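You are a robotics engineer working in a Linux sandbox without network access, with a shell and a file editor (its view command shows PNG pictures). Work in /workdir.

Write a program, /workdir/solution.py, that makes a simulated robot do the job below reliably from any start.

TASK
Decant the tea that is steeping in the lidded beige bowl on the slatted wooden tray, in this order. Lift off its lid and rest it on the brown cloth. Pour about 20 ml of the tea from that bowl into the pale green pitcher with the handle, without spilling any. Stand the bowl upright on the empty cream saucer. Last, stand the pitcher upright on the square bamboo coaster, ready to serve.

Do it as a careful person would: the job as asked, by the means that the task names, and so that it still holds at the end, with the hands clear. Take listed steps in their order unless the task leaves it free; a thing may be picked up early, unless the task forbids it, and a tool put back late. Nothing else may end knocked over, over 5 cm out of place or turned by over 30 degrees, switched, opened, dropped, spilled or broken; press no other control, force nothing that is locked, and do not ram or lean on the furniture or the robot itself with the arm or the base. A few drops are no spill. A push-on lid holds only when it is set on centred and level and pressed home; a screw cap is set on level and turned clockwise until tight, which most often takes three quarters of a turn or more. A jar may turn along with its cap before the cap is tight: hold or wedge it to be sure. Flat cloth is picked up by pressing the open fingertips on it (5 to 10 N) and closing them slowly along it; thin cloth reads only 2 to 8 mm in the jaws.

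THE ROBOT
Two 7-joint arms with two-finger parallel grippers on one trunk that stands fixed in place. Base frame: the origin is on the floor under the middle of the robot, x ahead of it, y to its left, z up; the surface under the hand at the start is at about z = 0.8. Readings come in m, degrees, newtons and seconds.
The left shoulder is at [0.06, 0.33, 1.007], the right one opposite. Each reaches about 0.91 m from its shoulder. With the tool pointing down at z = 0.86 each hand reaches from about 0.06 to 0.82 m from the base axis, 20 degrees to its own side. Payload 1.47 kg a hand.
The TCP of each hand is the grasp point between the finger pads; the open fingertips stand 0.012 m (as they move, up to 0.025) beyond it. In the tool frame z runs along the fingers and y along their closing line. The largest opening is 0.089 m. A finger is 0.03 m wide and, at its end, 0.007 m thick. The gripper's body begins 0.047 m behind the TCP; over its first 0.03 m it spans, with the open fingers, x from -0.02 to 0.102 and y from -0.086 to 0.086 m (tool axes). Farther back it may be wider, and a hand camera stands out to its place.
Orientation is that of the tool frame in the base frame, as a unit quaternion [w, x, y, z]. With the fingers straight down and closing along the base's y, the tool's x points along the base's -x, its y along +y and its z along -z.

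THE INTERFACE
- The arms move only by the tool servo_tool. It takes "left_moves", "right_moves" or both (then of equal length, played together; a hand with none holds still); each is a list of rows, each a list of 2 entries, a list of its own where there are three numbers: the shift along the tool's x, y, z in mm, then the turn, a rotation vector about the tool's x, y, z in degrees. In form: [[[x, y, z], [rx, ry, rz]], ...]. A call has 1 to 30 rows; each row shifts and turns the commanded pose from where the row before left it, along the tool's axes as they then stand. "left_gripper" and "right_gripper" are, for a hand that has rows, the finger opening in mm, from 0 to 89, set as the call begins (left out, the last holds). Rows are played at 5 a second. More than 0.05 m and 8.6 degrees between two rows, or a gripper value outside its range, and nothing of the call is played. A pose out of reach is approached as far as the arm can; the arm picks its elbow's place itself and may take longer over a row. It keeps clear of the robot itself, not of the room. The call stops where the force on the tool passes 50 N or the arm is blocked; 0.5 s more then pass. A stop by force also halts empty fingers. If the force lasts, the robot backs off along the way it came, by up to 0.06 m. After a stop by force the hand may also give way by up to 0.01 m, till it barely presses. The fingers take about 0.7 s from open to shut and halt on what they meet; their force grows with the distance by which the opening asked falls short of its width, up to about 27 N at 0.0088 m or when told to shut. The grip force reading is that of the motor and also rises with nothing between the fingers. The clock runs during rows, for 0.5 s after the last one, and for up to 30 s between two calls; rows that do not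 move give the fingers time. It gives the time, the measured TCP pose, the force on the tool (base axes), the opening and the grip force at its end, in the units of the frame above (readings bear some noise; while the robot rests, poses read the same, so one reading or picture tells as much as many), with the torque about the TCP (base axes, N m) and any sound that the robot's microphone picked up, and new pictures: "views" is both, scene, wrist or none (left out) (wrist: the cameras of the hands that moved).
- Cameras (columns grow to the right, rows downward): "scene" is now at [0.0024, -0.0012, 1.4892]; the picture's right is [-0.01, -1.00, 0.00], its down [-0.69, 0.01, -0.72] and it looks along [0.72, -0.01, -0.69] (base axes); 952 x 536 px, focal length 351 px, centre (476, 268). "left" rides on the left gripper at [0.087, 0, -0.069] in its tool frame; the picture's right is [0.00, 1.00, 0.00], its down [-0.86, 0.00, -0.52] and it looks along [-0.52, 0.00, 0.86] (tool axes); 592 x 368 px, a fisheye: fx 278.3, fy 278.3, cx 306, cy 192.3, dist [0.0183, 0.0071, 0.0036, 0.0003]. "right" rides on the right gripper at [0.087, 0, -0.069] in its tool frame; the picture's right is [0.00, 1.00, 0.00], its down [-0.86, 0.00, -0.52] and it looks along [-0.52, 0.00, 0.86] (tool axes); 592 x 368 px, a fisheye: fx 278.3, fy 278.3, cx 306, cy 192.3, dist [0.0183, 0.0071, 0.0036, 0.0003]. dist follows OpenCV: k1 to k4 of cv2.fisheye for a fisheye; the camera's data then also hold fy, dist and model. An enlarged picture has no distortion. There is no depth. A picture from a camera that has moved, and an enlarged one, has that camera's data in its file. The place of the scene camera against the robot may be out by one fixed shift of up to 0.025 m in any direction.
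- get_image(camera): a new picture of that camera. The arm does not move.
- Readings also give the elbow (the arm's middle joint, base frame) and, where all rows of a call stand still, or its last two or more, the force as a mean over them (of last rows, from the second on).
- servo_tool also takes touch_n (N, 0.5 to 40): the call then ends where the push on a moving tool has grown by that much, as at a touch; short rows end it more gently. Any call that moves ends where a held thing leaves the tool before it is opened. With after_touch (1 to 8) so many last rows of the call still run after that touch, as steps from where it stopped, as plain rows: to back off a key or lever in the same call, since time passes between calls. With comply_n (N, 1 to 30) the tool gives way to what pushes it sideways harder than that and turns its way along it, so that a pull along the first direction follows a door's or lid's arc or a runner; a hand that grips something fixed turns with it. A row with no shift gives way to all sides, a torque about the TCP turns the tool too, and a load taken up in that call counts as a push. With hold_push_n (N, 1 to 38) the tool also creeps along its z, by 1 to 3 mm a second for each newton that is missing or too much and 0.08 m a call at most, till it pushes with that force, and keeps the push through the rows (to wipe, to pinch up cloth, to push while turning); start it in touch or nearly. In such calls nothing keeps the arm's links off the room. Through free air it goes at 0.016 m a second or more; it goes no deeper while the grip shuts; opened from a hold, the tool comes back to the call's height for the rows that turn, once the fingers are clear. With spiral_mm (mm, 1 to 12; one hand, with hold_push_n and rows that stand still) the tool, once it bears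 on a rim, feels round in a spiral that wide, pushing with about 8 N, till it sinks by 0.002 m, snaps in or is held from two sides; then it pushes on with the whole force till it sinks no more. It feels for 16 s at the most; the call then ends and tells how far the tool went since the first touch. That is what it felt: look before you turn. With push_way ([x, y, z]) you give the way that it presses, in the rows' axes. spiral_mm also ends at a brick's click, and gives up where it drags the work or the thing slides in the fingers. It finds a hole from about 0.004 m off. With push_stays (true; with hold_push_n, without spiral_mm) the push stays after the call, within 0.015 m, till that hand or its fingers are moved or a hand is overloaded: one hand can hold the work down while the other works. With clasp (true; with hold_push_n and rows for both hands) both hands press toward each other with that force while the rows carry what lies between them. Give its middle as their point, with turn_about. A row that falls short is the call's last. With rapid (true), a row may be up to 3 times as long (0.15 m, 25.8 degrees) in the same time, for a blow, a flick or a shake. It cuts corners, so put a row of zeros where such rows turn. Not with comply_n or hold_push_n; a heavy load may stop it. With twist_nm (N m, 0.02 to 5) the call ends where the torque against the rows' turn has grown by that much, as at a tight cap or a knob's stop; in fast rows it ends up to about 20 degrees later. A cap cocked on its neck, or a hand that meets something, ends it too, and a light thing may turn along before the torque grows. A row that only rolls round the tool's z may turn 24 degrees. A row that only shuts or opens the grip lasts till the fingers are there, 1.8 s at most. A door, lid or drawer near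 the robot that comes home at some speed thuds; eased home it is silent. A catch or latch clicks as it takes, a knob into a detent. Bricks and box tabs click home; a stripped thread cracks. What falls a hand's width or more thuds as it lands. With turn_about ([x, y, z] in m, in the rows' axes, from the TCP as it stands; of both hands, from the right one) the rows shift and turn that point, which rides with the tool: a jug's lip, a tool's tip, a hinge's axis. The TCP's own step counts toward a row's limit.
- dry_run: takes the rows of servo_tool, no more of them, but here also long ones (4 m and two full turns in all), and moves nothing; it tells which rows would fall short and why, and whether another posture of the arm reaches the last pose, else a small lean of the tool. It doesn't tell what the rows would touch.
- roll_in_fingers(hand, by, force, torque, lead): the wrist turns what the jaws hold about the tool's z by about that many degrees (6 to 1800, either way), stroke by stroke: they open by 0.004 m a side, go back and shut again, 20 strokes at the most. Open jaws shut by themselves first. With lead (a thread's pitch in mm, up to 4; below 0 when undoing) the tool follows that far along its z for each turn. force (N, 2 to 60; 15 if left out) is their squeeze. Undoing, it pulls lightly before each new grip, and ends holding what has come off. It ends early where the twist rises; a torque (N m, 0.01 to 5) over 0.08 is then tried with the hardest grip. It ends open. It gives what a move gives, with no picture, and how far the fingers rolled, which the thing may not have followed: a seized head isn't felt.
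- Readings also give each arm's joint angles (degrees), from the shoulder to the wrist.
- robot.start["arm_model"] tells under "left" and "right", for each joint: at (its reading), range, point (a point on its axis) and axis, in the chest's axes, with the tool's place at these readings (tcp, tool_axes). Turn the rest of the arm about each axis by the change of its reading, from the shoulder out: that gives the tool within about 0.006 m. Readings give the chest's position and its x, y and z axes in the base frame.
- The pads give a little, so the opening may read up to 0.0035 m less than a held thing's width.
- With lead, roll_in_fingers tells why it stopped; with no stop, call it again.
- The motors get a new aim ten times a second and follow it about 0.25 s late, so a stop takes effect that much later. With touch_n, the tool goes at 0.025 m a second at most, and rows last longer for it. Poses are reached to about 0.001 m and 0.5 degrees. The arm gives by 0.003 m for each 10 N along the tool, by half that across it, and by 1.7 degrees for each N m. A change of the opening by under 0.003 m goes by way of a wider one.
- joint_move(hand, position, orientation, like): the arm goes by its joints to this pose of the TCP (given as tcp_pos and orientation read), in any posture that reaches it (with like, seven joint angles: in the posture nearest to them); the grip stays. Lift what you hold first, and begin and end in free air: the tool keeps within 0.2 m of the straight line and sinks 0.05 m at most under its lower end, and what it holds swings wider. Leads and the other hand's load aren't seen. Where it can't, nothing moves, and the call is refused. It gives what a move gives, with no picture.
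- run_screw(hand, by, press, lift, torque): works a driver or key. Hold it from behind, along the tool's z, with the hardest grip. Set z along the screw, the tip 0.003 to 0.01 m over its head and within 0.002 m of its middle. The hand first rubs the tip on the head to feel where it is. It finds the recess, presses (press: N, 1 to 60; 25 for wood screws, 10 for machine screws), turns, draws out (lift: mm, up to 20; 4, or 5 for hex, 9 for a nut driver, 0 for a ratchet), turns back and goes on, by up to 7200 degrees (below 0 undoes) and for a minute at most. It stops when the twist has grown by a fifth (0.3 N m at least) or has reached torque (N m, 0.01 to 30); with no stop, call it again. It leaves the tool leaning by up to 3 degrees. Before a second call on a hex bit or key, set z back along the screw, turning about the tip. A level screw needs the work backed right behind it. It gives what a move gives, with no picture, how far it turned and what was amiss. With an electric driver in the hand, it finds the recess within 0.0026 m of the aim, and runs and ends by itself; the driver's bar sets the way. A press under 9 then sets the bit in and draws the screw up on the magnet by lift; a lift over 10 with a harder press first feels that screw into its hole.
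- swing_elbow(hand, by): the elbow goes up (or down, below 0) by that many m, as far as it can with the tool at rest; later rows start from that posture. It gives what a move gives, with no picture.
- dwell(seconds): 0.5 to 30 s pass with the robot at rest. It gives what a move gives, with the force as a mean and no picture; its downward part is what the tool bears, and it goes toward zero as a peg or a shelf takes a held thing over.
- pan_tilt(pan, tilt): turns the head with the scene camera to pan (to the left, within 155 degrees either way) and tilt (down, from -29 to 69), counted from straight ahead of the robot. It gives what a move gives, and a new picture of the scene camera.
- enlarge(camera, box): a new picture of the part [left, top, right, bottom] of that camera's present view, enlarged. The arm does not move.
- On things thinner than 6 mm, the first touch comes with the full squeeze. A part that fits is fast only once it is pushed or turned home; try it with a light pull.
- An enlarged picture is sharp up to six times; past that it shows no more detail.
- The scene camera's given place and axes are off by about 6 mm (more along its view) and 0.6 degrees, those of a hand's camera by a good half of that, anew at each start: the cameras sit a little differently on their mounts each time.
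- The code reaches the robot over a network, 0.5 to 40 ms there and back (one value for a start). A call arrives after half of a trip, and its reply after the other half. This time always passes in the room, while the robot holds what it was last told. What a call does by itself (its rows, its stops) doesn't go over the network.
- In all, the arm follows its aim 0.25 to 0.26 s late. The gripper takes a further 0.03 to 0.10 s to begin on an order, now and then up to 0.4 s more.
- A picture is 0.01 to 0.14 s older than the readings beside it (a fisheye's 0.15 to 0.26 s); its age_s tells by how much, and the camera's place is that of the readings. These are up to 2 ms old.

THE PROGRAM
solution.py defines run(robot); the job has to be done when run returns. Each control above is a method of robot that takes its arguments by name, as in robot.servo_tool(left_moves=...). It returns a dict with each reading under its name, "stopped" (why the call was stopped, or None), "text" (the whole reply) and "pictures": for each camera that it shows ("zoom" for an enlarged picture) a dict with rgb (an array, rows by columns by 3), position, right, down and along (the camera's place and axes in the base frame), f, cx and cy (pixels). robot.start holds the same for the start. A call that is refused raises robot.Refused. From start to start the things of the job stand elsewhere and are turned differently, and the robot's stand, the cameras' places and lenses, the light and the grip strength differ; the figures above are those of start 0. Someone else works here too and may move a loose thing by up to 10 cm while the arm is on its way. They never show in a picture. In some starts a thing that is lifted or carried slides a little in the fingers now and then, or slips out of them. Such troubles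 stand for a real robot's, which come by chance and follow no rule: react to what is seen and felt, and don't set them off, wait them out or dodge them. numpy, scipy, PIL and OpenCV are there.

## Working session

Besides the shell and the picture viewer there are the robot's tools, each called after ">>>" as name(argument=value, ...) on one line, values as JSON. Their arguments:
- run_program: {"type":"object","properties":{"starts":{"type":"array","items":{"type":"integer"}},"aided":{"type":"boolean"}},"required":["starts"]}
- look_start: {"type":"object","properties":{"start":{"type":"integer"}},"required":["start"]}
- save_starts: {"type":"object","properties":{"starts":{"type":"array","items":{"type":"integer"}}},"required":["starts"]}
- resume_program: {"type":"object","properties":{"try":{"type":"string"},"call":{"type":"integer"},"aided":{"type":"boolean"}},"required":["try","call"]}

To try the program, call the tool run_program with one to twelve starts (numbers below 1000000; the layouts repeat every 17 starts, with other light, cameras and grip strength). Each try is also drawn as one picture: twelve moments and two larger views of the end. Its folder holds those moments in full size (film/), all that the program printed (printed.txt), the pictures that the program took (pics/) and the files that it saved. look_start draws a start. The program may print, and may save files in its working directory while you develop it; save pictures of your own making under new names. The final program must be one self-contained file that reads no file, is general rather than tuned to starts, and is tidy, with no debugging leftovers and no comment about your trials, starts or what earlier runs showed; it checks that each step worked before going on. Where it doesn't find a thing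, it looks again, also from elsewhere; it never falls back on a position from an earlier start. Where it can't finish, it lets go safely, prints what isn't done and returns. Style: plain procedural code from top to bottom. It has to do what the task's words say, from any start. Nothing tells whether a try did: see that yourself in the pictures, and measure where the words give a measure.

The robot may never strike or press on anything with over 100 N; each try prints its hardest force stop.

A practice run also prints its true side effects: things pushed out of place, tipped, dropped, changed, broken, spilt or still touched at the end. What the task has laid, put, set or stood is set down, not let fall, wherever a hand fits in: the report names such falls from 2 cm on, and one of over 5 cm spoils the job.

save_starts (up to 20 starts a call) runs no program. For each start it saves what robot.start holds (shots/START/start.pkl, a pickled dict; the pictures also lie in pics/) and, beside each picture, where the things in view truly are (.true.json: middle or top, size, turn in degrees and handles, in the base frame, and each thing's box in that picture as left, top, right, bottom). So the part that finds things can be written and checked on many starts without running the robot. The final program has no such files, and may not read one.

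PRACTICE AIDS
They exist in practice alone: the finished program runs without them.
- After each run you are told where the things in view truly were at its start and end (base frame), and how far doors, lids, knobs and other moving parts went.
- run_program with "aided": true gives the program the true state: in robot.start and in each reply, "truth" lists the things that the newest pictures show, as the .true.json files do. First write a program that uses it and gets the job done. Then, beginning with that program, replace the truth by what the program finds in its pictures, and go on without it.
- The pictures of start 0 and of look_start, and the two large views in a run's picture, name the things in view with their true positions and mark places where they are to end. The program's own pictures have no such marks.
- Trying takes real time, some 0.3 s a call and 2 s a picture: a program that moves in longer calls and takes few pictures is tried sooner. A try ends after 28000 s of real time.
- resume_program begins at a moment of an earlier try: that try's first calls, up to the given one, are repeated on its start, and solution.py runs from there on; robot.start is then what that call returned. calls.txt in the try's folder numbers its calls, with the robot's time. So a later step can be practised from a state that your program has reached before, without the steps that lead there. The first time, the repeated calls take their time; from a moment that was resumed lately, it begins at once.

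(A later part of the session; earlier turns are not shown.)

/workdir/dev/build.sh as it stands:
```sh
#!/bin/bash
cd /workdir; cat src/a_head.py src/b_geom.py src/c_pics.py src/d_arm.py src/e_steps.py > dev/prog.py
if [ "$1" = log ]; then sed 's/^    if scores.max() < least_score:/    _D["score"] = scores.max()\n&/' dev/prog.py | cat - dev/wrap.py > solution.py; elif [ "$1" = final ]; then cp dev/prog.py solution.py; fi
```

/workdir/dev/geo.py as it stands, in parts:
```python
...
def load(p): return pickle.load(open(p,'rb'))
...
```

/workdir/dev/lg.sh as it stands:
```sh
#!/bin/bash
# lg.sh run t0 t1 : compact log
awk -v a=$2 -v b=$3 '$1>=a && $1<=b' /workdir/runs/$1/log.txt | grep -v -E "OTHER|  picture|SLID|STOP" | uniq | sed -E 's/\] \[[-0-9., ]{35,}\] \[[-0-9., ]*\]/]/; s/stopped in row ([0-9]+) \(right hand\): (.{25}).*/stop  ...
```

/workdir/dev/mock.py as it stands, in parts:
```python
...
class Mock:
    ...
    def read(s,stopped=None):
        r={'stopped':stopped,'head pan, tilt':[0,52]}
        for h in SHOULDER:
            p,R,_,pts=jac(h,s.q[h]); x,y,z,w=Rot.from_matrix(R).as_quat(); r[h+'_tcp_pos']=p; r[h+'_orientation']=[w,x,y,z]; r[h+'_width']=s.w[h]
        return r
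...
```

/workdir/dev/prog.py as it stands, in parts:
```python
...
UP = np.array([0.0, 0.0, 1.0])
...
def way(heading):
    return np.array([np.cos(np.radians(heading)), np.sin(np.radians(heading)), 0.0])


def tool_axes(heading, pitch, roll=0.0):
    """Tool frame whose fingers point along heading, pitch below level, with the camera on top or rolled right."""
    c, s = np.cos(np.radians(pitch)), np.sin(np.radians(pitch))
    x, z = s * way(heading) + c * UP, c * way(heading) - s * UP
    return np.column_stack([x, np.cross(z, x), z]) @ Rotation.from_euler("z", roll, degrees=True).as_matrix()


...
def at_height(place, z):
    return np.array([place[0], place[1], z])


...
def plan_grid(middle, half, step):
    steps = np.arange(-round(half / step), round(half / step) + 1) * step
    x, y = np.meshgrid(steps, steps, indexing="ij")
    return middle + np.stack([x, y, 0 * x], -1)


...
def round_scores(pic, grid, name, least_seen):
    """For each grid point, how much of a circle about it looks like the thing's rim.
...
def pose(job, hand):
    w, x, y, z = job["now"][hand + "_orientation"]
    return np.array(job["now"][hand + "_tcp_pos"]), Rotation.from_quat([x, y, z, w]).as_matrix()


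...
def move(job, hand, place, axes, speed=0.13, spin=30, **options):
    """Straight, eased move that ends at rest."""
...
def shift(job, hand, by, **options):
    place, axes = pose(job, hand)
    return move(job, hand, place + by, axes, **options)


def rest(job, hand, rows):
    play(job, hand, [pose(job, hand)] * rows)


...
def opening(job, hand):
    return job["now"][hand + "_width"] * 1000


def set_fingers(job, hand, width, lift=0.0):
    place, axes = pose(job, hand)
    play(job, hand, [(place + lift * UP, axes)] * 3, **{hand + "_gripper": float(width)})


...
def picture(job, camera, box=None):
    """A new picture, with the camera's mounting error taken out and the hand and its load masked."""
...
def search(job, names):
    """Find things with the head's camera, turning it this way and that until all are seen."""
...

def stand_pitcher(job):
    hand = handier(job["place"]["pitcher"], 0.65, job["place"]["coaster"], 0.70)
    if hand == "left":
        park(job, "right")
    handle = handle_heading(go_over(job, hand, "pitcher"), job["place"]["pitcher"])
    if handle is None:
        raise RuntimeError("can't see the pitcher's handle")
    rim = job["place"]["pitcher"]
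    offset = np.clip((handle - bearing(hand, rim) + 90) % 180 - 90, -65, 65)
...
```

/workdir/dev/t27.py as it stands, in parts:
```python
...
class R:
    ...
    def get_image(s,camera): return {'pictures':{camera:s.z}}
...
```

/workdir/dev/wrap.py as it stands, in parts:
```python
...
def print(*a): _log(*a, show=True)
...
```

```bash
cd /workdir; cat > solution.py <<'E'
def run(robot):
    r = robot.start
    print({k: v for k, v in r.items() if k.startswith("right") or k in ("stopped", "clock") or "sound" in k})
    print([t for t in r["truth"] if t["name"] == "tea pitcher"])
E
for r in 035_start56 038_start67 052_start215 055_start56; do echo "== $r"; t=$(grep -m1 "stand_pitcher/take/set_fingers" runs/$r/log.txt | cut -d' ' -f1); dev/lg.sh $r $t $(python -c "print($t+13)") | sed 's/stand_pitcher//'; done
```

```text
== 035_start56

154.0 /take/set_fingers r [470.8, -269.3, 835.6] 0.0797 24.0  
155.8  r [470.4, -270.4, 851.3] 0.0797 23.7   | [-13, -1, -2] 0 177.0
159.9  r [385.7, -293.8, 851.3] 0.0779 23.6   | [-1, 3, 12] 3 108.0
161.8  r [385.4, -294, 879] 0.0779 23.9   | [-1, 3, 12] 4 109.0
164.1 /sight r [273.5, -271.3, 881.1] 0.0779 23.6   | [-2, 3, 12] 4 109.0
164.1    find coaster [274.3, -328.8, 807] score 0.91 err [1.3, 0.2]
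166.9 /set_down r [273.5, -329.4, 864.7] 0.0779 23.4   | [-2, 3, 13] 4 107.0

== 038_start67

156.9 /take/set_fingers r [360.7, 215.5, 835.3] 0.0792 20.3  
158.7  r [361, 214.9, 849.9] 0.0792 20.4   | [-14, 0, -2] 0 -109.0
162.0  r [325, 27.4, 850.8] 0.0764 20.6   | [9, -1, 14] 1 -52.0
162.9 /check_load r [325.1, 27.3, 851] 0.0764 20.9   | [9, -1, 14] 1 -52.0
165.4  r [326, 26.2, 908.4] 0.0747 17.6   | [11, 0, 15] 5 -50.0
166.4 /check_load r [326, 26.2, 908.1] 0.0747 17.2   | [11, 0, 16] 5 -50.0
168.9 /sight r [342, -124, 909.8] 0.0747 17.3   | [11, 0, 16] 4 -50.0
168.9    find coaster [297.6, -80.4, 807] score 0.96 err [-0.4, -0.4]

== 052_start215

154.9 /take/set_fingers r [457.8, -99.1, 834.8] 0.0794 26.0  
156.6  r [458.6, -99.7, 850] 0.0794 26.0   | [-15, 1, -2] 1 175.0
159.9  r [396.3, -159.6, 850.8] 0.0794 26.1   | [-8, 3, 12] 6 129.0
161.8  r [396.2, -160.3, 878.8] 0.0794 25.5   | [-7, 3, 12] 5 129.0
164.1 /sight r [294.8, -187.1, 880.1] 0.0794 25.9   | [-7, 3, 12] 6 129.0
164.1    find coaster [324, -239.1, 807] score 0.91 err [-2, -1.1]
166.7 /set_down r [325.5, -239.9, 864.4] 0.0794 25.9   | [-7, 3, 12] 6 128.0

== 055_start56

155.6 /take/set_fingers r [469.7, -267.9, 834.2] 0.0797 23.8  
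157.3  r [468.9, -268, 850.2] 0.0798 24.3   | [-9, 0, 10] 3 178.0
161.4  r [387.1, -293, 851.1] 0.0784 23.5   | [2, 3, 14] 0 112.0
163.3  r [385.6, -292.1, 876.8] 0.0784 24.4   | [2, 4, 14] 1 112.0
165.7 /sight r [274.6, -269.1, 879.2] 0.0784 23.8   | [2, 4, 14] 0 112.0
165.7    find coaster [274.3, -328.8, 807] score 0.90 err [1.3, 0.2]
168.3 /set_down r [274.8, -328.2, 863] 0.0784 24.1   | [1, 4, 14] 0 111.0
```

>>> resume_program(try="067_start306", call=94, aided=true)

```text
start 306: the program ran to its end; ended at 164 s after 0 calls; force stops 0; side effects: pitcher is still touched; picture: runs/068_start306/film.png
truly, at the start (base frame, m): gaiwan lid middle [0.674, -0.177, 0.909], turned -90.0 degrees; tea cloth middle [0.563, 0.282, 0.803]; gaiwan bowl middle [0.674, -0.177, 0.878], turned -90.0 degrees; tea pitcher middle [0.37, -0.004, 0.837], turned 112.0 degrees; gaiwan saucer middle [0.756, -0.153, 0.857], turned -90.0 degrees; bamboo coaster middle [0.407, -0.232, 0.804], turned 33.0 degrees; third tassel lock tip middle [0.536, -0.176, 0.842], turned to 0.1 degrees (shut -80.0, open 80.0); second tassel lock tip middle [0.537, -0.169, 0.843], turned to 0.1 degrees (shut -80.0, open 80.0); fourth tassel lock tip middle [0.538, -0.184, 0.842], turned to 0.0 degrees (shut -80.0, open 80.0); fifth tassel lock tip middle [0.538, -0.191, 0.84], turned to 0.0 degrees (shut -80.0, open 80.0); first tassel lock tip middle [0.535, -0.161, 0.841], turned to 1.1 degrees (shut -80.0, open 80.0); fourth tassel lock middle [0.568, -0.187, 0.858], turned to -0.1 degrees (shut -80.0, open 80.0); third tassel lock middle [0.568, -0.182, 0.858], turned to -0.1 degrees (shut -80.0, open 80.0); fifth tassel lock middle [0.568, -0.191, 0.857], turned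 to -0.1 degrees (shut -80.0, open 80.0); second tassel lock middle [0.569, -0.178, 0.858], turned to -0.1 degrees (shut -80.0, open 80.0); first tassel lock middle [0.569, -0.173, 0.857], turned to -0.1 degrees (shut -80.0, open 80.0)
truly, at the end (base frame, m): gaiwan lid middle [0.565, 0.286, 0.816], turned -53.0 degrees; tea cloth middle [0.563, 0.282, 0.803]; gaiwan bowl middle [0.756, -0.153, 0.882], turned -96.0 degrees; tea pitcher middle [0.394, -0.114, 0.839], turned 104.0 degrees; gaiwan saucer middle [0.756, -0.153, 0.857], turned -90.0 degrees; bamboo coaster middle [0.407, -0.232, 0.804], turned 33.0 degrees; first tassel lock tip middle [0.535, -0.161, 0.841], turned to 1.4 degrees (shut -80.0, open 80.0); second tassel lock tip middle [0.537, -0.169, 0.843], turned to 0.2 degrees (shut -80.0, open 80.0); third tassel lock tip middle [0.536, -0.176, 0.842], turned to 0.3 degrees (shut -80.0, open 80.0); fourth tassel lock tip middle [0.538, -0.184, 0.842], turned to -0.0 degrees (shut -80.0, open 80.0); fifth tassel lock tip middle [0.538, -0.191, 0.841], turned to -0.0 degrees (shut -80.0, open 80.0); first tassel lock middle [0.569, -0.173, 0.857], turned to -0.5 degrees (shut -80.0, open 80.0); second tassel lock middle [0.569, -0.178, 0.858], turned to -0.5 degrees (shut -80.0, open 80.0); third tassel lock middle [0.568, -0.182, 0.858], turned to -0.5 degrees (shut -80.0, open 80.0); fourth tassel lock middle [0.568, -0.187, 0.858], turned to -0.6 degrees (shut -80.0, open 80.0); tassel middle [0.595, -0.189, 0.858], turned to 0.3 degrees (shut -70.0, open 70.0)
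truly, parts that move: third tassel lock tip turns from -80 (shut) to 80 (open) degrees: 0.1 at the start, 0.1 to 0.3 on the way, 0.3 at the end; second tassel lock tip turns from -80 (shut) to 80 (open) degrees: 0.1 at the start, 0.1 to 0.2 on the way, 0.2 at the end; fourth tassel lock tip turns from -80 (shut) to 80 (open) degrees: 0 at the start, 0 to 0 on the way, -0 at the end; fifth tassel lock tip turns from -80 (shut) to 80 (open) degrees: 0 at the start, 0 to 0 on the way, -0 at the end; first tassel lock tip turns from -80 (shut) to 80 (open) degrees: 1.1 at the start, 1.1 to 1.4 on the way, 1.4 at the end; fourth tassel lock turns from -80 (shut) to 80 (open) degrees: -0.1 at the start, -0.6 to -0.1 on the way, -0.6 at the end; third tassel lock turns from -80 (shut) to 80 (open) degrees: -0.1 at the start, -0.5 to -0.1 on the way, -0.5 at the end; fifth tassel lock turns from -80 (shut) to 80 (open) degrees: -0.1 at the start, -0.5 to -0.1 on the way, -0.5 at the end
{'stopped': None, 'clock': 164.2, 'right_tcp_pos': [0.3978, -0.1281, 0.851], 'right_orientation': [-0.001, 0.642, 0.767, 0.002], 'right_force': [-0.6, 1.2, 2.4], 'right_ft_torque': [-0.04, 0.06, -0.03], 'right_width': 0.0796, 'right_gripper_force': 28.5, 'right_joint angles': [10.0, -4.3, 20.8, 142.5, 2.5, 41.3, -71.2], 'right_elbow': [0.0836, -0.3082, 1.3021], "right joints allow a turn about the tool's z of": [250.0, -100.0]}
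[{'name': 'tea pitcher', 'centre': [0.394, -0.114, 0.839], 'size': [0.109, 0.08, 0.074], 'yaw': 104.0, 'tilt': 3, 'foot_top_z': [0.798, 0.88]}]
```

```bash
cd /workdir; cat > dev/exp17.py <<'E'

def run(robot):
    job = {"robot": robot, "now": robot.start, "place": {}, "load": {"right": None, "left": None}}
    def state(tag):
        p, R = pose(job, "right"); t = [t for t in job["now"]["truth"] if t["name"] == "tea pitcher"]
        if t: t = t[0]; q = R.T @ (t["centre"] - p) * 1000; print(tag, job["now"]["clock"], "z%.0f (%.0f %.0f %.0f t%.0f y%.0f w%.1f f%.0f)" % (p[2] * 1000, *q, t["tilt"], t["yaw"], opening(job, "right"), job["now"]["right_gripper_force"]), t["foot_top_z"], job["now"]["right_force"], (job["now"]["stopped"] or "")[:60])
    state("start"); robot.get_image(camera="right")
    shift(job, "right", 0.029 * UP, speed=0.05); state("up"); robot.get_image(camera="right")
    for k in range(4):
        rest(job, "right", 1); state("rest")
    shift(job, "right", np.array([0, -0.08, 0])); state("side"); robot.get_image(camera="right")
E
dev/build.sh final; cat dev/exp17.py >> solution.py; grep -n -i "pitcher" dev/wid*.py dev/exp[5-9].py dev/exp1[01].py | head -10 | cut -c1-200
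```

```text
dev/exp5.py:7:    others = [seen[n] for n in ("tea pitcher", "bamboo coaster") if n in seen]
```

>>> resume_program(try="067_start306", call=94, aided=true)

```text
start 306: the program ran to its end; ended at 171 s after 9 calls; force stops 0; side effects: pitcher is still touched; picture: runs/069_start306/film.png
truly, at the start (base frame, m): gaiwan lid middle [0.674, -0.177, 0.909], turned -90.0 degrees; tea cloth middle [0.563, 0.282, 0.803]; gaiwan bowl middle [0.674, -0.177, 0.878], turned -90.0 degrees; tea pitcher middle [0.37, -0.004, 0.837], turned 112.0 degrees; gaiwan saucer middle [0.756, -0.153, 0.857], turned -90.0 degrees; bamboo coaster middle [0.407, -0.232, 0.804], turned 33.0 degrees; third tassel lock tip middle [0.536, -0.176, 0.842], turned to 0.1 degrees (shut -80.0, open 80.0); second tassel lock tip middle [0.537, -0.169, 0.843], turned to 0.1 degrees (shut -80.0, open 80.0); fourth tassel lock tip middle [0.538, -0.184, 0.842], turned to 0.0 degrees (shut -80.0, open 80.0); fifth tassel lock tip middle [0.538, -0.191, 0.84], turned to 0.0 degrees (shut -80.0, open 80.0); first tassel lock tip middle [0.535, -0.161, 0.841], turned to 1.1 degrees (shut -80.0, open 80.0); fourth tassel lock middle [0.568, -0.187, 0.858], turned to -0.1 degrees (shut -80.0, open 80.0); third tassel lock middle [0.568, -0.182, 0.858], turned to -0.1 degrees (shut -80.0, open 80.0); fifth tassel lock middle [0.568, -0.191, 0.857], turned to -0.1 degrees (shut -80.0, open 80.0); second tassel lock middle [0.569, -0.178, 0.858], turned to -0.1 degrees (shut -80.0, open 80.0); first tassel lock middle [0.569, -0.173, 0.857], turned to -0.1 degrees (shut -80.0, open 80.0)
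truly, at the end (base frame, m): gaiwan lid middle [0.565, 0.286, 0.816], turned -53.0 degrees; tea cloth middle [0.563, 0.282, 0.803]; gaiwan bowl middle [0.756, -0.153, 0.882], turned -96.0 degrees; tea pitcher middle [0.394, -0.194, 0.867], turned 104.0 degrees; gaiwan saucer middle [0.756, -0.153, 0.857], turned -90.0 degrees; bamboo coaster middle [0.407, -0.232, 0.804], turned 33.0 degrees; fifth tassel lock tip middle [0.538, -0.191, 0.841], turned to -0.0 degrees (shut -80.0, open 80.0); third tassel lock tip middle [0.536, -0.176, 0.842], turned to 0.3 degrees (shut -80.0, open 80.0); fourth tassel lock tip middle [0.538, -0.184, 0.842], turned to -0.0 degrees (shut -80.0, open 80.0); second tassel lock tip middle [0.537, -0.169, 0.843], turned to 0.2 degrees (shut -80.0, open 80.0); first tassel lock tip middle [0.535, -0.161, 0.841], turned to 1.4 degrees (shut -80.0, open 80.0); fifth tassel lock middle [0.568, -0.191, 0.857], turned to -0.5 degrees (shut -80.0, open 80.0); fourth tassel lock middle [0.568, -0.187, 0.858], turned to -0.6 degrees (shut -80.0, open 80.0); third tassel lock middle [0.568, -0.182, 0.858], turned to -0.5 degrees (shut -80.0, open 80.0); second tassel lock middle [0.569, -0.178, 0.858], turned to -0.5 degrees (shut -80.0, open 80.0); first tassel lock middle [0.569, -0.173, 0.857], turned to -0.5 degrees (shut -80.0, open 80.0)
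truly, parts that move: third tassel lock tip turns from -80 (shut) to 80 (open) degrees: 0.1 at the start, 0.1 to 0.3 on the way, 0.3 at the end; second tassel lock tip turns from -80 (shut) to 80 (open) degrees: 0.1 at the start, 0.1 to 0.2 on the way, 0.2 at the end; fourth tassel lock tip turns from -80 (shut) to 80 (open) degrees: 0 at the start, 0 to 0 on the way, -0 at the end; fifth tassel lock tip turns from -80 (shut) to 80 (open) degrees: 0 at the start, 0 to 0 on the way, -0 at the end; first tassel lock tip turns from -80 (shut) to 80 (open) degrees: 1.1 at the start, 1.1 to 1.4 on the way, 1.4 at the end; fourth tassel lock turns from -80 (shut) to 80 (open) degrees: -0.1 at the start, -0.6 to -0.1 on the way, -0.6 at the end; third tassel lock turns from -80 (shut) to 80 (open) degrees: -0.1 at the start, -0.5 to -0.1 on the way, -0.5 at the end; fifth tassel lock turns from -80 (shut) to 80 (open) degrees: -0.1 at the start, -0.5 to -0.1 on the way, -0.5 at the end
start 164.2 z851 (14 -1 12 t3 y104 w79.6 f28) [0.798, 0.88] [-0.6, 1.2, 2.4] 
up 166.2 z879 (14 -1 12 t3 y105 w79.6 f27) [0.826, 0.908] [-0.1, -0.4, -1.5] 
rest 166.9 z879 (14 -1 12 t3 y105 w79.6 f28) [0.826, 0.908] [-0.2, -0.8, -1.6] 
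rest 167.7 z879 (14 -1 12 t3 y105 w79.6 f28) [0.826, 0.908] [0.1, -0.5, -1.5] 
rest 168.4 z879 (14 -1 12 t3 y105 w79.6 f28) [0.826, 0.908] [0.0, -0.4, -1.3] 
rest 169.2 z879 (15 -1 12 t3 y105 w79.6 f28) [0.826, 0.908] [0.3, 0.9, -1.2] 
side 171.3 z879 (14 -1 12 t3 y104 w79.6 f28) [0.826, 0.908] [0.4, -0.4, -2.1]
```

```bash
cd /workdir; cat > solution.py <<'E'
def run(robot):
    r = robot.start
    print(r["text"][:900])
    print([t for t in r["truth"] if t["name"] == "tea pitcher"])
E
ls runs/069_start306/pics
```

```text
120_right.json
120_right.png
122_right.json
122_right.png
129_right.json
129_right.png
```

>>> resume_program(try="067_start306", call=96, aided=true)

```text
start 306: the program ran to its end; ended at 169 s after 0 calls; force stops 0; side effects: pitcher is still touched; picture: runs/070_start306/film.png
truly, at the start (base frame, m): gaiwan lid middle [0.674, -0.177, 0.909], turned -90.0 degrees; tea cloth middle [0.563, 0.282, 0.803]; gaiwan bowl middle [0.674, -0.177, 0.878], turned -90.0 degrees; tea pitcher middle [0.37, -0.004, 0.837], turned 112.0 degrees; gaiwan saucer middle [0.756, -0.153, 0.857], turned -90.0 degrees; bamboo coaster middle [0.407, -0.232, 0.804], turned 33.0 degrees; third tassel lock tip middle [0.536, -0.176, 0.842], turned to 0.1 degrees (shut -80.0, open 80.0); second tassel lock tip middle [0.537, -0.169, 0.843], turned to 0.1 degrees (shut -80.0, open 80.0); fourth tassel lock tip middle [0.538, -0.184, 0.842], turned to 0.0 degrees (shut -80.0, open 80.0); fifth tassel lock tip middle [0.538, -0.191, 0.84], turned to 0.0 degrees (shut -80.0, open 80.0); first tassel lock tip middle [0.535, -0.161, 0.841], turned to 1.1 degrees (shut -80.0, open 80.0); fourth tassel lock middle [0.568, -0.187,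 0.858], turned to -0.1 degrees (shut -80.0, open 80.0); third tassel lock middle [0.568, -0.182, 0.858], turned to -0.1 degrees (shut -80.0, open 80.0); fifth tassel lock middle [0.568, -0.191, 0.857], turned to -0.1 degrees (shut -80.0, open 80.0); second tassel lock middle [0.569, -0.178, 0.858], turned to -0.1 degrees (shut -80.0, open 80.0); first tassel lock middle [0.569, -0.173, 0.857], turned to -0.1 degrees (shut -80.0, open 80.0)
truly, at the end (base frame, m): gaiwan lid middle [0.565, 0.286, 0.816], turned -53.0 degrees; tea cloth middle [0.563, 0.282, 0.803]; gaiwan bowl middle [0.756, -0.153, 0.882], turned -96.0 degrees; tea pitcher middle [0.423, -0.276, 0.869], turned 104.0 degrees; gaiwan saucer middle [0.756, -0.153, 0.857], turned -90.0 degrees; bamboo coaster middle [0.407, -0.232, 0.804], turned 33.0 degrees; fifth tassel lock tip middle [0.538, -0.191, 0.841], turned to -0.0 degrees (shut -80.0, open 80.0); fourth tassel lock tip middle [0.538, -0.184, 0.842], turned to -0.0 degrees (shut -80.0, open 80.0); third tassel lock tip middle [0.536, -0.176, 0.842], turned to 0.3 degrees (shut -80.0, open 80.0); second tassel lock tip middle [0.537, -0.169, 0.843], turned to 0.2 degrees (shut -80.0, open 80.0); first tassel lock tip middle [0.535, -0.161, 0.841], turned to 1.4 degrees (shut -80.0, open 80.0); fifth tassel lock middle [0.568, -0.191, 0.857], turned to -0.5 degrees (shut -80.0, open 80.0); fourth tassel lock middle [0.568, -0.187, 0.858], turned to -0.6 degrees (shut -80.0, open 80.0); third tassel lock middle [0.568, -0.182, 0.858], turned to -0.5 degrees (shut -80.0, open 80.0); second tassel lock middle [0.569, -0.178, 0.858], turned to -0.5 degrees (shut -80.0, open 80.0); first tassel lock middle [0.569, -0.173, 0.857], turned to -0.5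 degrees (shut -80.0, open 80.0)
truly, parts that move: third tassel lock tip turns from -80 (shut) to 80 (open) degrees: 0.1 at the start, 0.1 to 0.3 on the way, 0.3 at the end; second tassel lock tip turns from -80 (shut) to 80 (open) degrees: 0.1 at the start, 0.1 to 0.2 on the way, 0.2 at the end; fourth tassel lock tip turns from -80 (shut) to 80 (open) degrees: 0 at the start, 0 to 0 on the way, -0 at the end; fifth tassel lock tip turns from -80 (shut) to 80 (open) degrees: 0 at the start, 0 to 0 on the way, -0 at the end; first tassel lock tip turns from -80 (shut) to 80 (open) degrees: 1.1 at the start, 1.1 to 1.4 on the way, 1.4 at the end; fourth tassel lock turns from -80 (shut) to 80 (open) degrees: -0.1 at the start, -0.6 to -0.1 on the way, -0.6 at the end; third tassel lock turns from -80 (shut) to 80 (open) degrees: -0.1 at the start, -0.5 to -0.1 on the way, -0.5 at the end; fifth tassel lock turns from -80 (shut) to 80 (open) degrees: -0.1 at the start, -0.5 to -0.1 on the way, -0.5 at the end
clock: 168.9
left_tcp_pos: [0.47, 0.3793, 1.22]
left_orientation: [0.001, 0.924, -0.001, 0.383]
left_force: [0.7, -0.2, 0.2]
left_ft_torque: [-0.02, 0.0, 0.03]
left_width: 0.0886
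left_gripper_force: 0.0
left_joint angles: [-8.3, -41.7, -1.1, 131.0, 8.5, 46.4, -12.8]
left_elbow: [-0.0949, 0.3074, 1.2617]
right_tcp_pos: [0.4267, -0.29, 0.8805]
right_orientation: [0.001, 0.644, 0.765, -0.001]
right_force: [-0.5, 0.0, -1.4]
right_ft_torque: [-0.04, 0.01, -0.01]
right_width: 0.0796
right_gripper_force: 28.5
right_joint angles: [0.9, -12.2, 5.4, 145.1, 1.3, 47.0, -94.5]
right_elbow: [0.0486, -0.3262, 1.3031]
right joints allow a turn about the tool's z of: [310.0, -80.0]
chest position: [0.0002, -0.0, 1.0069]
chest axes: [[1.0, 0.0, 0.0], [0.0, 1.0, 0.0], [0.0, 0.0, 1.0]]
head pan, tilt: [0.1, 52.1]
[{'name': 'tea pitcher', 'centre': [0.423, -0.276, 0.869], 'size': [0.109, 0.08, 0.074], 'yaw': 104.0, 'tilt': 3, 'foot_top_z': [0.828, 0.909]}]
```

```bash
cd /workdir; python - <<'E'
import glob,pickle,cv2,numpy as np
ims=[cv2.imread('runs/069_start306/pics/120_right.png')]
for r in '055_start46','055_start56','055_start67':
    for f in sorted(glob.glob('runs/%s/*stand_pitcher.pkl'%r)):
        z=pickle.load(open(f,'rb'))
        if any(z['job']['load'].values()) and z['cam']!='scene': ims.append(cv2.imdecode(z['rgb'],1)[:,:,::-1]); print(f); break
cv2.imwrite('dev/m.png',np.vstack([np.hstack(ims[:2]),np.hstack(ims[2:4])]))
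E
```

```text
runs/055_start46/28_stand_pitcher.pkl
runs/055_start56/28_stand_pitcher.pkl
runs/055_start67/28_stand_pitcher.pkl
```

View /workdir/dev/m.png

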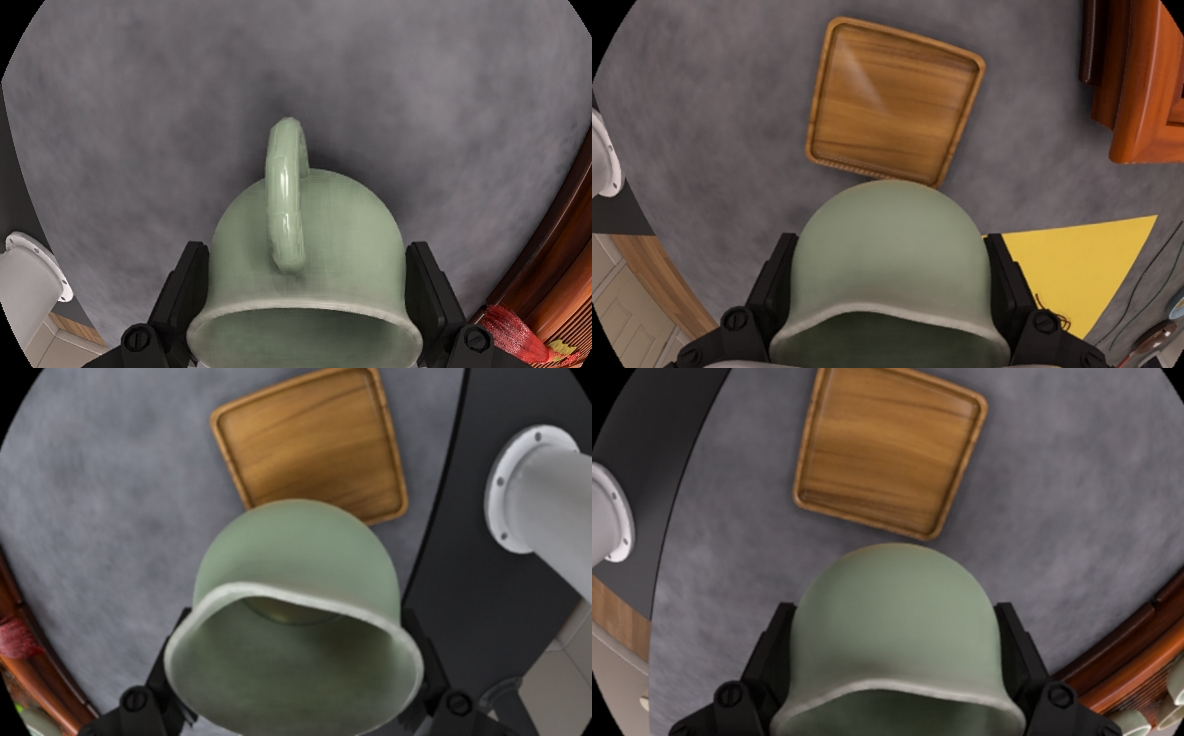

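```bash
cd /workdir; python - <<'E'
import glob,re,numpy as np
rows=[]
for f in sorted(glob.glob('runs/0[3-6]*/log.txt')):
    L=open(f).read().splitlines()
    for i,l in enumerate(L[:-1]):
        m=re.match(r'([\d.]+) (stand_pitcher\S*) [rl] \[(.*?)\] \[.*?\] \[(.*?)\] ([\d.]+) ([\d.]+)',l)
        h=re.search(r'held pitcher \[(.*?)\] (\d+)',L[i+1])
        if m and h and 'set_down' not in m[2] and 'take' not in m[2]:
            q=eval(h[1]); rows.append((f[5:-8],m[1],eval(m[3])[2],eval(m[4]),m[5],m[6],q))
ok=[r for r in rows if abs(r[6][2])<5]
F=np.array([r[3] for r in ok]); print(len(ok),len({r[0] for r in ok}),F.mean(0),F.std(0),np.sort(F[:,2])[-5:])
for r in rows:
    if 5<=r[6][2]<19 and r[2]<860: print(r)
E
grep -n "mean force" -r dev/*.py | head -3 | cut -c1-200
```

```text
202 50 [-0.01188119 -0.07277228 -1.59158416] [0.47819527 0.51300053 0.52781866] [-0.6 -0.6 -0.6 -0.3 -0.3]
('035_start56', '159.9', 851.3, (0.6, 0.1, 2.9), '0.0779', '23.6', (-1.0, 3.0, 12.0))
('035_start61', '154.2', 850.0, (0.4, -0.3, -0.6), '0.0785', '28.0', (-8.0, 2.0, 13.0))
('035_start61', '157.7', 851.6, (-0.3, 0.2, -2.3), '0.0785', '27.9', (-8.0, 3.0, 13.0))
('038_start67', '162.0', 850.8, (0.5, 0.6, 2.3), '0.0764', '20.6', (9.0, -1.0, 14.0))
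('038_start67', '162.9', 851.0, (0.1, 1.1, 2.7), '0.0764', '20.9', (9.0, -1.0, 14.0))
('052_start215', '159.9', 850.8, (0.8, 0.1, -0.1), '0.0794', '26.1', (-8.0, 3.0, 12.0))
('055_start56', '157.3', 850.2, (-0.1, -0.5, -1.4), '0.0798', '24.3', (-9.0, 0.0, 10.0))
('055_start56', '161.4', 851.1, (2.4, -0.8, 4.6), '0.0784', '23.5', (2.0, 3.0, 14.0))
dev/aided1.py:38:        print('%.1f'%r['clock'],tag,h[0],np.round(p0,3),'err',np.round((p1-p0)*1000,1),round(np.degrees(Rot.from_matrix(R1.T@R0).magnitude()),1),np.round(r[h+'_joint angles']).astype(
dev/aided2.py:44:        print('%.1f'%r['clock'],tag,h[0],np.round(p0,3),'err',np.round((p1-p0)*1000,1),round(np.degrees(Rot.from_matrix(R1.T@R0).magnitude()),1),np.round(r[h+'_joint angles']).astype(
dev/exp1.py:12:        print(pitch, w, hit, np.round((pose(job, "right")[0] - knob) * 1000, 1), r["right_mean force"], opening(job, "right"))
```

```bash
cd /workdir; cat > dev/t29.py <<'E'
import sys,glob,pickle,copy,time
exec(open('/workdir/dev/prog.py').read())
class R:
    def __init__(s,z): s.z=dict(z,rgb=cv2.imdecode(z['rgb'],1) if z['rgb'].ndim<3 else z['rgb'])
    def get_image(s,camera): return {'pictures':{camera:s.z}}
hide=lambda *a:None
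def cases():
    for f in sorted(glob.glob('runs/0[2-9]*/*stand_pitcher.pkl')):
        z=pickle.load(open(f,'rb')); h=z['cam']
        if h=='scene' or not z['job']['load'].get(h) or 'tea pitcher' not in z['truth']: continue
        job=dict(z['job'],robot=R(z),now=z['read']); job['load']={'right':None,'left':None}
        try: pic=picture(job,h)
        except Exception as e: continue
        place,axes=pose(job,h); t=z['truth']['tea pitcher']
        yield f,pic,place,axes,axes.T@(t['centre']-0.0135*way(t['yaw'])-place)*1000+[0,0,2],t['tilt']
if __name__=='__main__':
  for f,pic,place,axes,q,tilt in cases():
    out=[]
    for sunk in np.arange(0,0.033,0.004):
        grid=plan_grid(place+(0.073-0.035-sunk)*UP,0.07,0.002)
        s=round_scores(pic,grid,'pitcher',0.33); d=(grid-place)@axes
        s*=(abs(d[...,0])<0.025)&(abs(d[...,1])<0.004)
        i=np.unravel_index(s.argmax(),s.shape); out.append((s.max(),d[i][0]*1000,sunk*1000))
    b=max(out); print(f[5:-21],q.round(),tilt,'best %.2f x%.0f z%.0f'%b,' '.join('%2.0f'%(o[0]*100) for o in out))
E
python dev/t29.py
```

```text
020_start36 [ 1. -0. 26.] 0 best 0.50 x-2 z28 16 18 19 21 18 28 39 50 49
020_start37 [-1. -0. 24.] 0 best 0.47 x0 z28 11 15 17 21 23 32 39 47 42
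020_start38 [-0.  0. 26.] 0 best 0.48 x2 z24 12 14 17 20 23 26 48 40 42
020_start39 [ 1. -0. 29.] 1 best 0.60 x2 z28 13 18 17 18 20 25 30 60 43
020_start41 [-1.  0. 25.] 0 best 0.46 x0 z24 18 17 21 20 22 35 46 41 38
020_start41 [-2. -0. 24.] 0 best 0.52 x-2 z24 14 17 23 21 19 34 52 42 37
020_start42 [-1. -0. 25.] 0 best 0.53 x-2 z28 16 22 24 21 34 42 45 53 47
020_start44 [ 1.  0. 30.] 1 best 0.44 x0 z32 11 12 15 17 15 18 25 42 44
021_start43 [ 3. -1. 29.] 0 best 0.68 x-3 z32 15 19 16 18 20 24 36 59 68
021_start43 [ 2.  0. 29.] 0 best 0.67 x-3 z32 13 13 17 19 20 23 32 57 67
021_start43 [ 2. -0. 30.] 0 best 0.70 x-3 z32 15 12 17 22 22 23 29 56 70
021_start43 [ 3.  1. 29.] 0 best 0.66 x-3 z32 18 17 17 17 20 23 33 58 66
021_start43 [ 3. -1. 25.] 0 best 0.60 x-3 z28 14 17 19 26 27 41 60 60 54
021_start43 [ 3.  0. 25.] 0 best 0.60 x1 z24 17 18 21 23 26 42 60 55 53
021_start45 [-0.  0. 26.] 0 best 0.60 x-3 z28 18 17 16 19 28 29 50 60 55
021_start47 [ 1. -0. 24.] 0 best 0.54 x0 z24 15 18 23 27 27 36 54 41 46
021_start47 [ 2. -0. 25.] 0 best 0.53 x0 z24 17 19 21 24 25 37 53 43 46
021_start48 [-0. -0. 25.] 0 best 0.44 x-2 z24 15 17 17 17 23 39 44 42 42
021_start49 [-1. -0. 24.] 0 best 0.55 x-3 z28 15 21 23 25 32 34 46 55 46
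021_start49 [-1.  0. 25.] 0 best 0.53 x2 z24 13 21 23 22 35 33 53 53 46
021_start50 [ 1.  0. 26.] 0 best 0.50 x5 z24 12 14 13 16 23 30 50 44 43
021_start51 [ 1.  0. 25.] 0 best 0.50 x-4 z32 16 21 22 24 24 29 42 44 50
021_start53 [ 2. -1. 25.] 0 best 0.52 x3 z24 16 22 22 25 30 35 52 43 41
022_start43 [ 1. -0. 26.] 0 best 0.53 x-2 z24 13 12 17 16 22 30 53 48 37
022_start46 [ 1.  0. 25.] 0 best 0.48 x0 z28 17 16 18 20 23 44 44 48 37
022_start47 [ 1.  0. 24.] 0 best 0.46 x-2 z28 16 21 23 26 28 44 46 46 43
022_start47 [ 1. -0. 24.] 0 best 0.48 x-2 z28 18 22 26 26 26 44 44 48 43
022_start52 [ 3.  0. 24.] 0 best 0.51 x-0 z24 17 19 20 25 25 41 51 39 40
022_start57 [ 1.  0. 24.] 0 best 0.52 x0 z28 17 19 16 24 30 30 47 52 49
022_start58 [-2.  0. 26.] 0 best 0.46 x0 z24 12 13 16 20 21 32 46 34 38
022_start59 [-1. -1. 25.] 0 best 0.67 x0 z24 18 21 20 23 41 49 67 51 42
026_start54 [ 0. -0. 30.] 0 best 0.48 x2 z28 12 12 14 16 18 23 29 48 42
026_start55 [ 1.  1. 29.] 0 best 0.45 x4 z28 12 13 13 14 18 21 35 45 42
026_start56 [ 2. -0. 48.] 0 best 0.21 x24 z32  4  6  8 11 12  9 11 15 21
026_start60 [ 2.  0. 26.] 0 best 0.51 x-7 z28 13 12 14 15 25 33 50 51 35
026_start64 [ 3.  0. 27.] 0 best 0.63 x2 z24 21 18 19 26 30 32 63 48 47
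026_start65 [ 1.  0. 26.] 0 best 0.54 x2 z24 17 15 18 21 25 36 54 45 46
026_start66 [ 3.  0. 26.] 0 best 0.54 x-3 z28 17 17 24 27 30 36 54 54 46
032_start54 [-1.  1. -1.] 0 best 0.74 x-2 z0 74 67 57 48 47 20  8  5 10
032_start61 [-0. -0.  1.] 1 best 0.91 x-4 z4 86 91 75 63 54 32  9  6  8
032_start63 [0. 0. 0.] 0 best 0.82 x-6 z4 74 82 76 71 55 21  9  7 10
035_start55 [-1. -0.  1.] 0 best 0.75 x-4 z4 73 75 63 59 56 37 10  6  8
035_start56 [12.  0. 14.] 4 best 0.62 x14 z16 22 25 37 53 62 49 35 26 24
035_start61 [ 6.  0. 14.] 0 best 0.52 x8 z12 28 28 30 52 46 47 41 31 28
035_start62 [-0. -1.  0.] 2 best 0.94 x-1 z0 94 92 73 60 41 15 14 14 12
035_start67 [0. 1. 0.] 1 best 0.89 x-3 z4 82 89 77 59 53 56 18  9  9
035_start69 [ 2.  0. -1.] 0 best 0.87 x-3 z0 87 78 58 51 45 22 10 13 15
035_start70 [2. 0. 3.] 2 best 0.70 x1 z4 51 70 67 51 52 46 40 17  9
038_start67 [25.  0. 18.] 4 best 0.31 x24 z16 10 11 14 17 31 30 26 19 17
038_start67 [ 3. -1.  2.] 6 best 0.77 x-22 z8 72 73 77 27 12 13 13 12 13
039_start43 [ 0. -0. -0.] 0 best 0.89 x-2 z0 89 83 72 54 44 14 10 11 10
039_start46 [-1. -0.  0.] 0 best 0.74 x-4 z4 72 74 67 56 39 33 16 10 10
039_start54 [-3.  1.  2.] 2 best 0.73 x-4 z4 60 73 68 51 42 27 10  6  7
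039_start55 [0. 0. 1.] 1 best 0.74 x-4 z4 67 74 64 54 53 39 18  9 10
039_start56 [ 1.  1. -0.] 0 best 0.83 x2 z0 83 75 59 42 22 13  9 10  8
039_start68 [ 2. -0. -1.] 0 best 1.00 x-4 z0 100 88 66 59 14 10 12 15 13
044_start60 [ 2. -0.  1.] 0 best 0.78 x-0 z0 78 73 57 50 45 29 13 11 12
044_start61 [-1. -0.  0.] 0 best 0.93 x-4 z4 75 93 78 64 60 31  8  8 10
044_start63 [0. 1. 3.] 5 best 0.61 x-2 z4 58 61 57 52 35 22 16 10  8
044_start69 [ 5. -0. -0.] 1 best 0.78 x3 z0 78 73 53 49 42 40 15 10  9
052_start210 [-1.  1.  1.] 1 best 0.65 x-4 z4 55 65 46 34 26 19 14 12 13
052_start213 [ 0.  0. -1.] 0 best 0.79 x-16 z8 67 76 79 69 21 12 11 11 15
052_start214 [ 1.  0. -1.] 0 best 0.86 x2 z0 86 84 77 69 61 15  9  6  9
052_start215 [ 6. -0. 14.] 6 best 0.71 x4 z16 23 28 34 52 71 48 35 35 30
052_start216 [-0.  0.  1.] 1 best 0.83 x-4 z4 73 83 69 62 54 38 14  6 10
052_start217 [ 3.  0. -1.] 0 best 0.94 x-0 z0 94 84 61 56 47 18  9 14 14
052_start218 [0. 0. 1.] 0 best 0.93 x-4 z4 77 93 69 58 55 39 14  6  7
052_start219 [ 2. -0.  1.] 0 best 1.00 x-6 z4 88 100 78 62 46 18 17 18 15
052_start220 [1. 0. 1.] 0 best 0.81 x1 z0 81 76 63 49 49 53 20 11 11
053_start221 [ 0. -0.  0.] 0 best 0.98 x-2 z0 98 93 74 68 17 11 12 13 13
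053_start221 [ 1. -0.  0.] 0 best 0.93 x-9 z4 88 93 76 64 21 10 13 12 16
053_start225 [-2. -0. -1.] 0 best 0.64 x-5 z4 54 64 61 55 54 40 13  7  8
053_start225 [-2.  0. -1.] 1 best 0.65 x-6 z4 63 65 52 47 49 34 11  6  6
053_start227 [ 1.  0. -1.] 0 best 0.89 x-6 z4 89 89 67 48 43 15 11 12 13
053_start227 [ 0. -0. -1.] 0 best 0.62 x-0 z0 62 61 38 24 18 11 13 14 15
053_start230 [ 2. -0.  1.] 0 best 0.72 x-3 z4 64 72 55 46 40 38 19 11 11
053_start230 [ 2. -0.  2.] 0 best 0.67 x3 z0 67 66 56 47 45 33 17 11 10
053_start233 [-0.  0.  0.] 0 best 0.81 x-20 z12 40 58 69 81 49 12  8  9  7
053_start233 [-0.  0.  0.] 0 best 0.83 x-20 z12 37 52 70 83 55 17  6  8  6
053_start237 [1. 0. 1.] 0 best 0.78 x-2 z4 70 78 57 49 43 39 27 19 18
053_start237 [ 0. -0.  1.] 0 best 0.76 x1 z0 76 74 62 47 46 56 17 13  9
054_start222 [2. 0. 1.] 0 best 0.81 x-0 z0 81 75 55 58 52 29 14 13 13
054_start224 [0. 0. 0.] 1 best 0.86 x-20 z12 59 72 82 86 53  8  5  9  7
054_start231 [ 2. -0.  1.] 1 best 0.79 x2 z0 79 75 63 52 48 50 17  6  8
055_start46 [-1. -0.  2.] 0 best 0.76 x-2 z4 64 76 69 51 49 44 19  9  6
055_start55 [0. 0. 0.] 0 best 0.88 x2 z0 88 70 60 55 53 49 12  7  6
055_start56 [15.  0. 16.] 0 best 0.62 x14 z16 16 22 25 53 62 38 29 25 25
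055_start61 [ 0. -0. -0.] 0 best 0.85 x-4 z4 84 85 59 55 52 36 13  6  7
055_start62 [-2.  0. -0.] 0 best 0.90 x0 z0 90 89 75 71 57 11 11 15 13
055_start67 [-0.  0.  3.] 2 best 0.97 x-3 z4 72 97 77 61 55 66 22 11 10
055_start68 [ 3.  0. -0.] 1 best 1.00 x-1 z0 100 90 70 58 37 14  9 11 14
061_start0 [2. 0. 1.] 1 best 0.96 x2 z0 96 87 58 56 50 33 12  8 14
061_start10 [-1. -0.  2.] 1 best 0.81 x-2 z4 64 81 65 55 51 46 20  8  6
061_start2 [ 1.  0. -0.] 0 best 0.89 x0 z0 89 79 65 55 45 17  9 13 14
061_start3 [-1.  0.  1.] 0 best 0.77 x-2 z4 71 77 66 58 54 42 10  7  5
061_start6 [-0. -0.  0.] 0 best 0.72 x-4 z4 69 72 52 46 36 25 15 10 10
061_start8 [-1. -1. -0.] 1 best 0.84 x-13 z8 65 78 84 57 30 15  9  8  7
```

```bash
cd /workdir; cat > dev/exp17.py <<'E'

def run(robot):
    job = {"robot": robot, "now": robot.start, "place": {}, "load": {"right": None, "left": None}}
    def T(): return [t for t in job["now"]["truth"] if t["name"] == "tea pitcher"][0]
    def state(tag):
        p, R = pose(job, "right"); t = T(); q = R.T @ (t["centre"] - 0.0135 * way(t["yaw"]) - p) * 1000
        print(tag, job["now"]["clock"], (p * 1000).round(), "(%.0f %.0f %.0f t%.0f w%.1f)" % (*q, t["tilt"], opening(job, "right")), job["now"]["right_force"], (job["now"]["stopped"] or "")[:140])
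    def grip():
        set_fingers(job, "right", 89); t = T(); R = tool_axes(100, 90)
        move(job, "right", at_height(t["centre"] - 0.0135 * way(t["yaw"]), 0.835), R, speed=0.03); set_fingers(job, "right", 68)
        shift(job, "right", 0.012 * UP, speed=0.03)
    for n, d, turn in (0.6, [-0.1, 0.1, 0], -60), (0.8, [0.05, 0.15, 0], -80), (1.0, [0, -0.2, 0], 20), (0.8, [0, 0.01, 0], -90):
        grip(); p, R = pose(job, "right")
        move(job, "right", p + d, tool_axes(100 + turn, 90), speed=0.025, touch_n=n); state("plain %.1f" % n)
    for n in 0.8, 1.0, 1.3:
        grip(); p, R = pose(job, "right")
        move(job, "right", p + [0, 0.03, 0], R, speed=0.025, touch_n=n, right_gripper=84); state("loose %.1f" % n)
E
dev/build.sh final; cat dev/exp17.py >> solution.py
```

```text
(no output)
```

>>> resume_program(try="067_start306", call=94, aided=true)

```text
start 306: the program ran to its end; ended at 250 s after 38 calls; force stops 0; side effects: none; picture: runs/071_start306/film.png
truly, at the start (base frame, m): gaiwan lid middle [0.674, -0.177, 0.909], turned -90.0 degrees; tea cloth middle [0.563, 0.282, 0.803]; gaiwan bowl middle [0.674, -0.177, 0.878], turned -90.0 degrees; tea pitcher middle [0.37, -0.004, 0.837], turned 112.0 degrees; gaiwan saucer middle [0.756, -0.153, 0.857], turned -90.0 degrees; bamboo coaster middle [0.407, -0.232, 0.804], turned 33.0 degrees; third tassel lock tip middle [0.536, -0.176, 0.842], turned to 0.1 degrees (shut -80.0, open 80.0); second tassel lock tip middle [0.537, -0.169, 0.843], turned to 0.1 degrees (shut -80.0, open 80.0); fourth tassel lock tip middle [0.538, -0.184, 0.842], turned to 0.0 degrees (shut -80.0, open 80.0); fifth tassel lock tip middle [0.538, -0.191, 0.84], turned to 0.0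 degrees (shut -80.0, open 80.0); first tassel lock tip middle [0.535, -0.161, 0.841], turned to 1.1 degrees (shut -80.0, open 80.0); fourth tassel lock middle [0.568, -0.187, 0.858], turned to -0.1 degrees (shut -80.0, open 80.0); third tassel lock middle [0.568, -0.182, 0.858], turned to -0.1 degrees (shut -80.0, open 80.0); fifth tassel lock middle [0.568, -0.191, 0.857], turned to -0.1 degrees (shut -80.0, open 80.0); second tassel lock middle [0.569, -0.178, 0.858], turned to -0.1 degrees (shut -80.0, open 80.0); first tassel lock middle [0.569, -0.173, 0.857], turned to -0.1 degrees (shut -80.0, open 80.0)
truly, at the end (base frame, m): gaiwan lid middle [0.565, 0.286, 0.816], turned -53.0 degrees; tea cloth middle [0.563, 0.282, 0.803]; gaiwan bowl middle [0.756, -0.153, 0.882], turned -96.0 degrees; tea pitcher middle [0.357, -0.031, 0.837], turned 37.0 degrees; gaiwan saucer middle [0.756, -0.153, 0.857], turned -90.0 degrees; bamboo coaster middle [0.407, -0.232, 0.804], turned 33.0 degrees; first tassel lock tip middle [0.535, -0.161, 0.841], turned to 1.4 degrees (shut -80.0, open 80.0); second tassel lock tip middle [0.537, -0.169, 0.843], turned to 0.2 degrees (shut -80.0, open 80.0); third tassel lock tip middle [0.536, -0.176, 0.842], turned to 0.3 degrees (shut -80.0, open 80.0); fourth tassel lock tip middle [0.538, -0.184, 0.842], turned to -0.0 degrees (shut -80.0, open 80.0); fifth tassel lock tip middle [0.538, -0.191, 0.841], turned to -0.0 degrees (shut -80.0, open 80.0); first tassel lock middle [0.569, -0.173, 0.857], turned to -0.5 degrees (shut -80.0, open 80.0); second tassel lock middle [0.569, -0.178, 0.858], turned to -0.5 degrees (shut -80.0, open 80.0); third tassel lock middle [0.568, -0.182, 0.858], turned to -0.5 degrees (shut -80.0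, open 80.0); tea cup middle [0.61, -0.005, 0.866], turned -90.0 degrees; tassel middle [0.595, -0.189, 0.858], turned to 0.3 degrees (shut -70.0, open 70.0)
truly, parts that move: third tassel lock tip turns from -80 (shut) to 80 (open) degrees: 0.1 at the start, 0.1 to 0.3 on the way, 0.3 at the end; second tassel lock tip turns from -80 (shut) to 80 (open) degrees: 0.1 at the start, 0.1 to 0.2 on the way, 0.2 at the end; fourth tassel lock tip turns from -80 (shut) to 80 (open) degrees: 0 at the start, 0 to 0 on the way, -0 at the end; fifth tassel lock tip turns from -80 (shut) to 80 (open) degrees: 0 at the start, 0 to 0 on the way, -0 at the end; first tassel lock tip turns from -80 (shut) to 80 (open) degrees: 1.1 at the start, 1.1 to 1.4 on the way, 1.4 at the end; fourth tassel lock turns from -80 (shut) to 80 (open) degrees: -0.1 at the start, -0.1 to -0.1 on the way, -0.1 at the end; third tassel lock turns from -80 (shut) to 80 (open) degrees: -0.1 at the start, -0.5 to -0.1 on the way, -0.5 at the end; fifth tassel lock turns from -80 (shut) to 80 (open) degrees: -0.1 at the start, -0.1 to -0.1 on the way, -0.1 at the end
plain 0.6 178.4 [298. -26. 847.] (1 -0 -2 t0 w79.5) [-0.5, 0.2, -2.4] 
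plain 0.8 194.6 [347. 123. 847.] (0 0 -2 t0 w77.9) [-0.1, 0.2, -1.3] 
plain 1.0 213.2 [347. -74. 847.] (10 1 -2 t0 w78.0) [0.3, -0.1, -1.6] 
plain 0.8 224.5 [343. -54. 846.] (-1 1 -3 t0 w78.3) [-0.1, 0.8, -1.1] 
loose 0.8 234.5 [344. -54. 847.] (13 -0 10 t0 w84.3) [-0.4, -0.1, -0.2] stopped in row 2 (right hand): the force on the tool changed by as much as was asked; the commanded pose now lies on the row's line, as far 
loose 1.0 242.1 [342. -43. 847.] (3 3 10 t0 w83.9) [-0.6, -0.6, 0.5] stopped in row 2 (right hand): the force on the tool changed by as much as was asked; the commanded pose now lies on the row's line, as far 
loose 1.3 249.6 [344. -39. 848.] (-0 2 11 t0 w83.6) [0.8, 0.5, 0.1] stopped in row 2 (right hand): the force on the tool changed by as much as was asked; the commanded pose now lies on the row's line, as far
```

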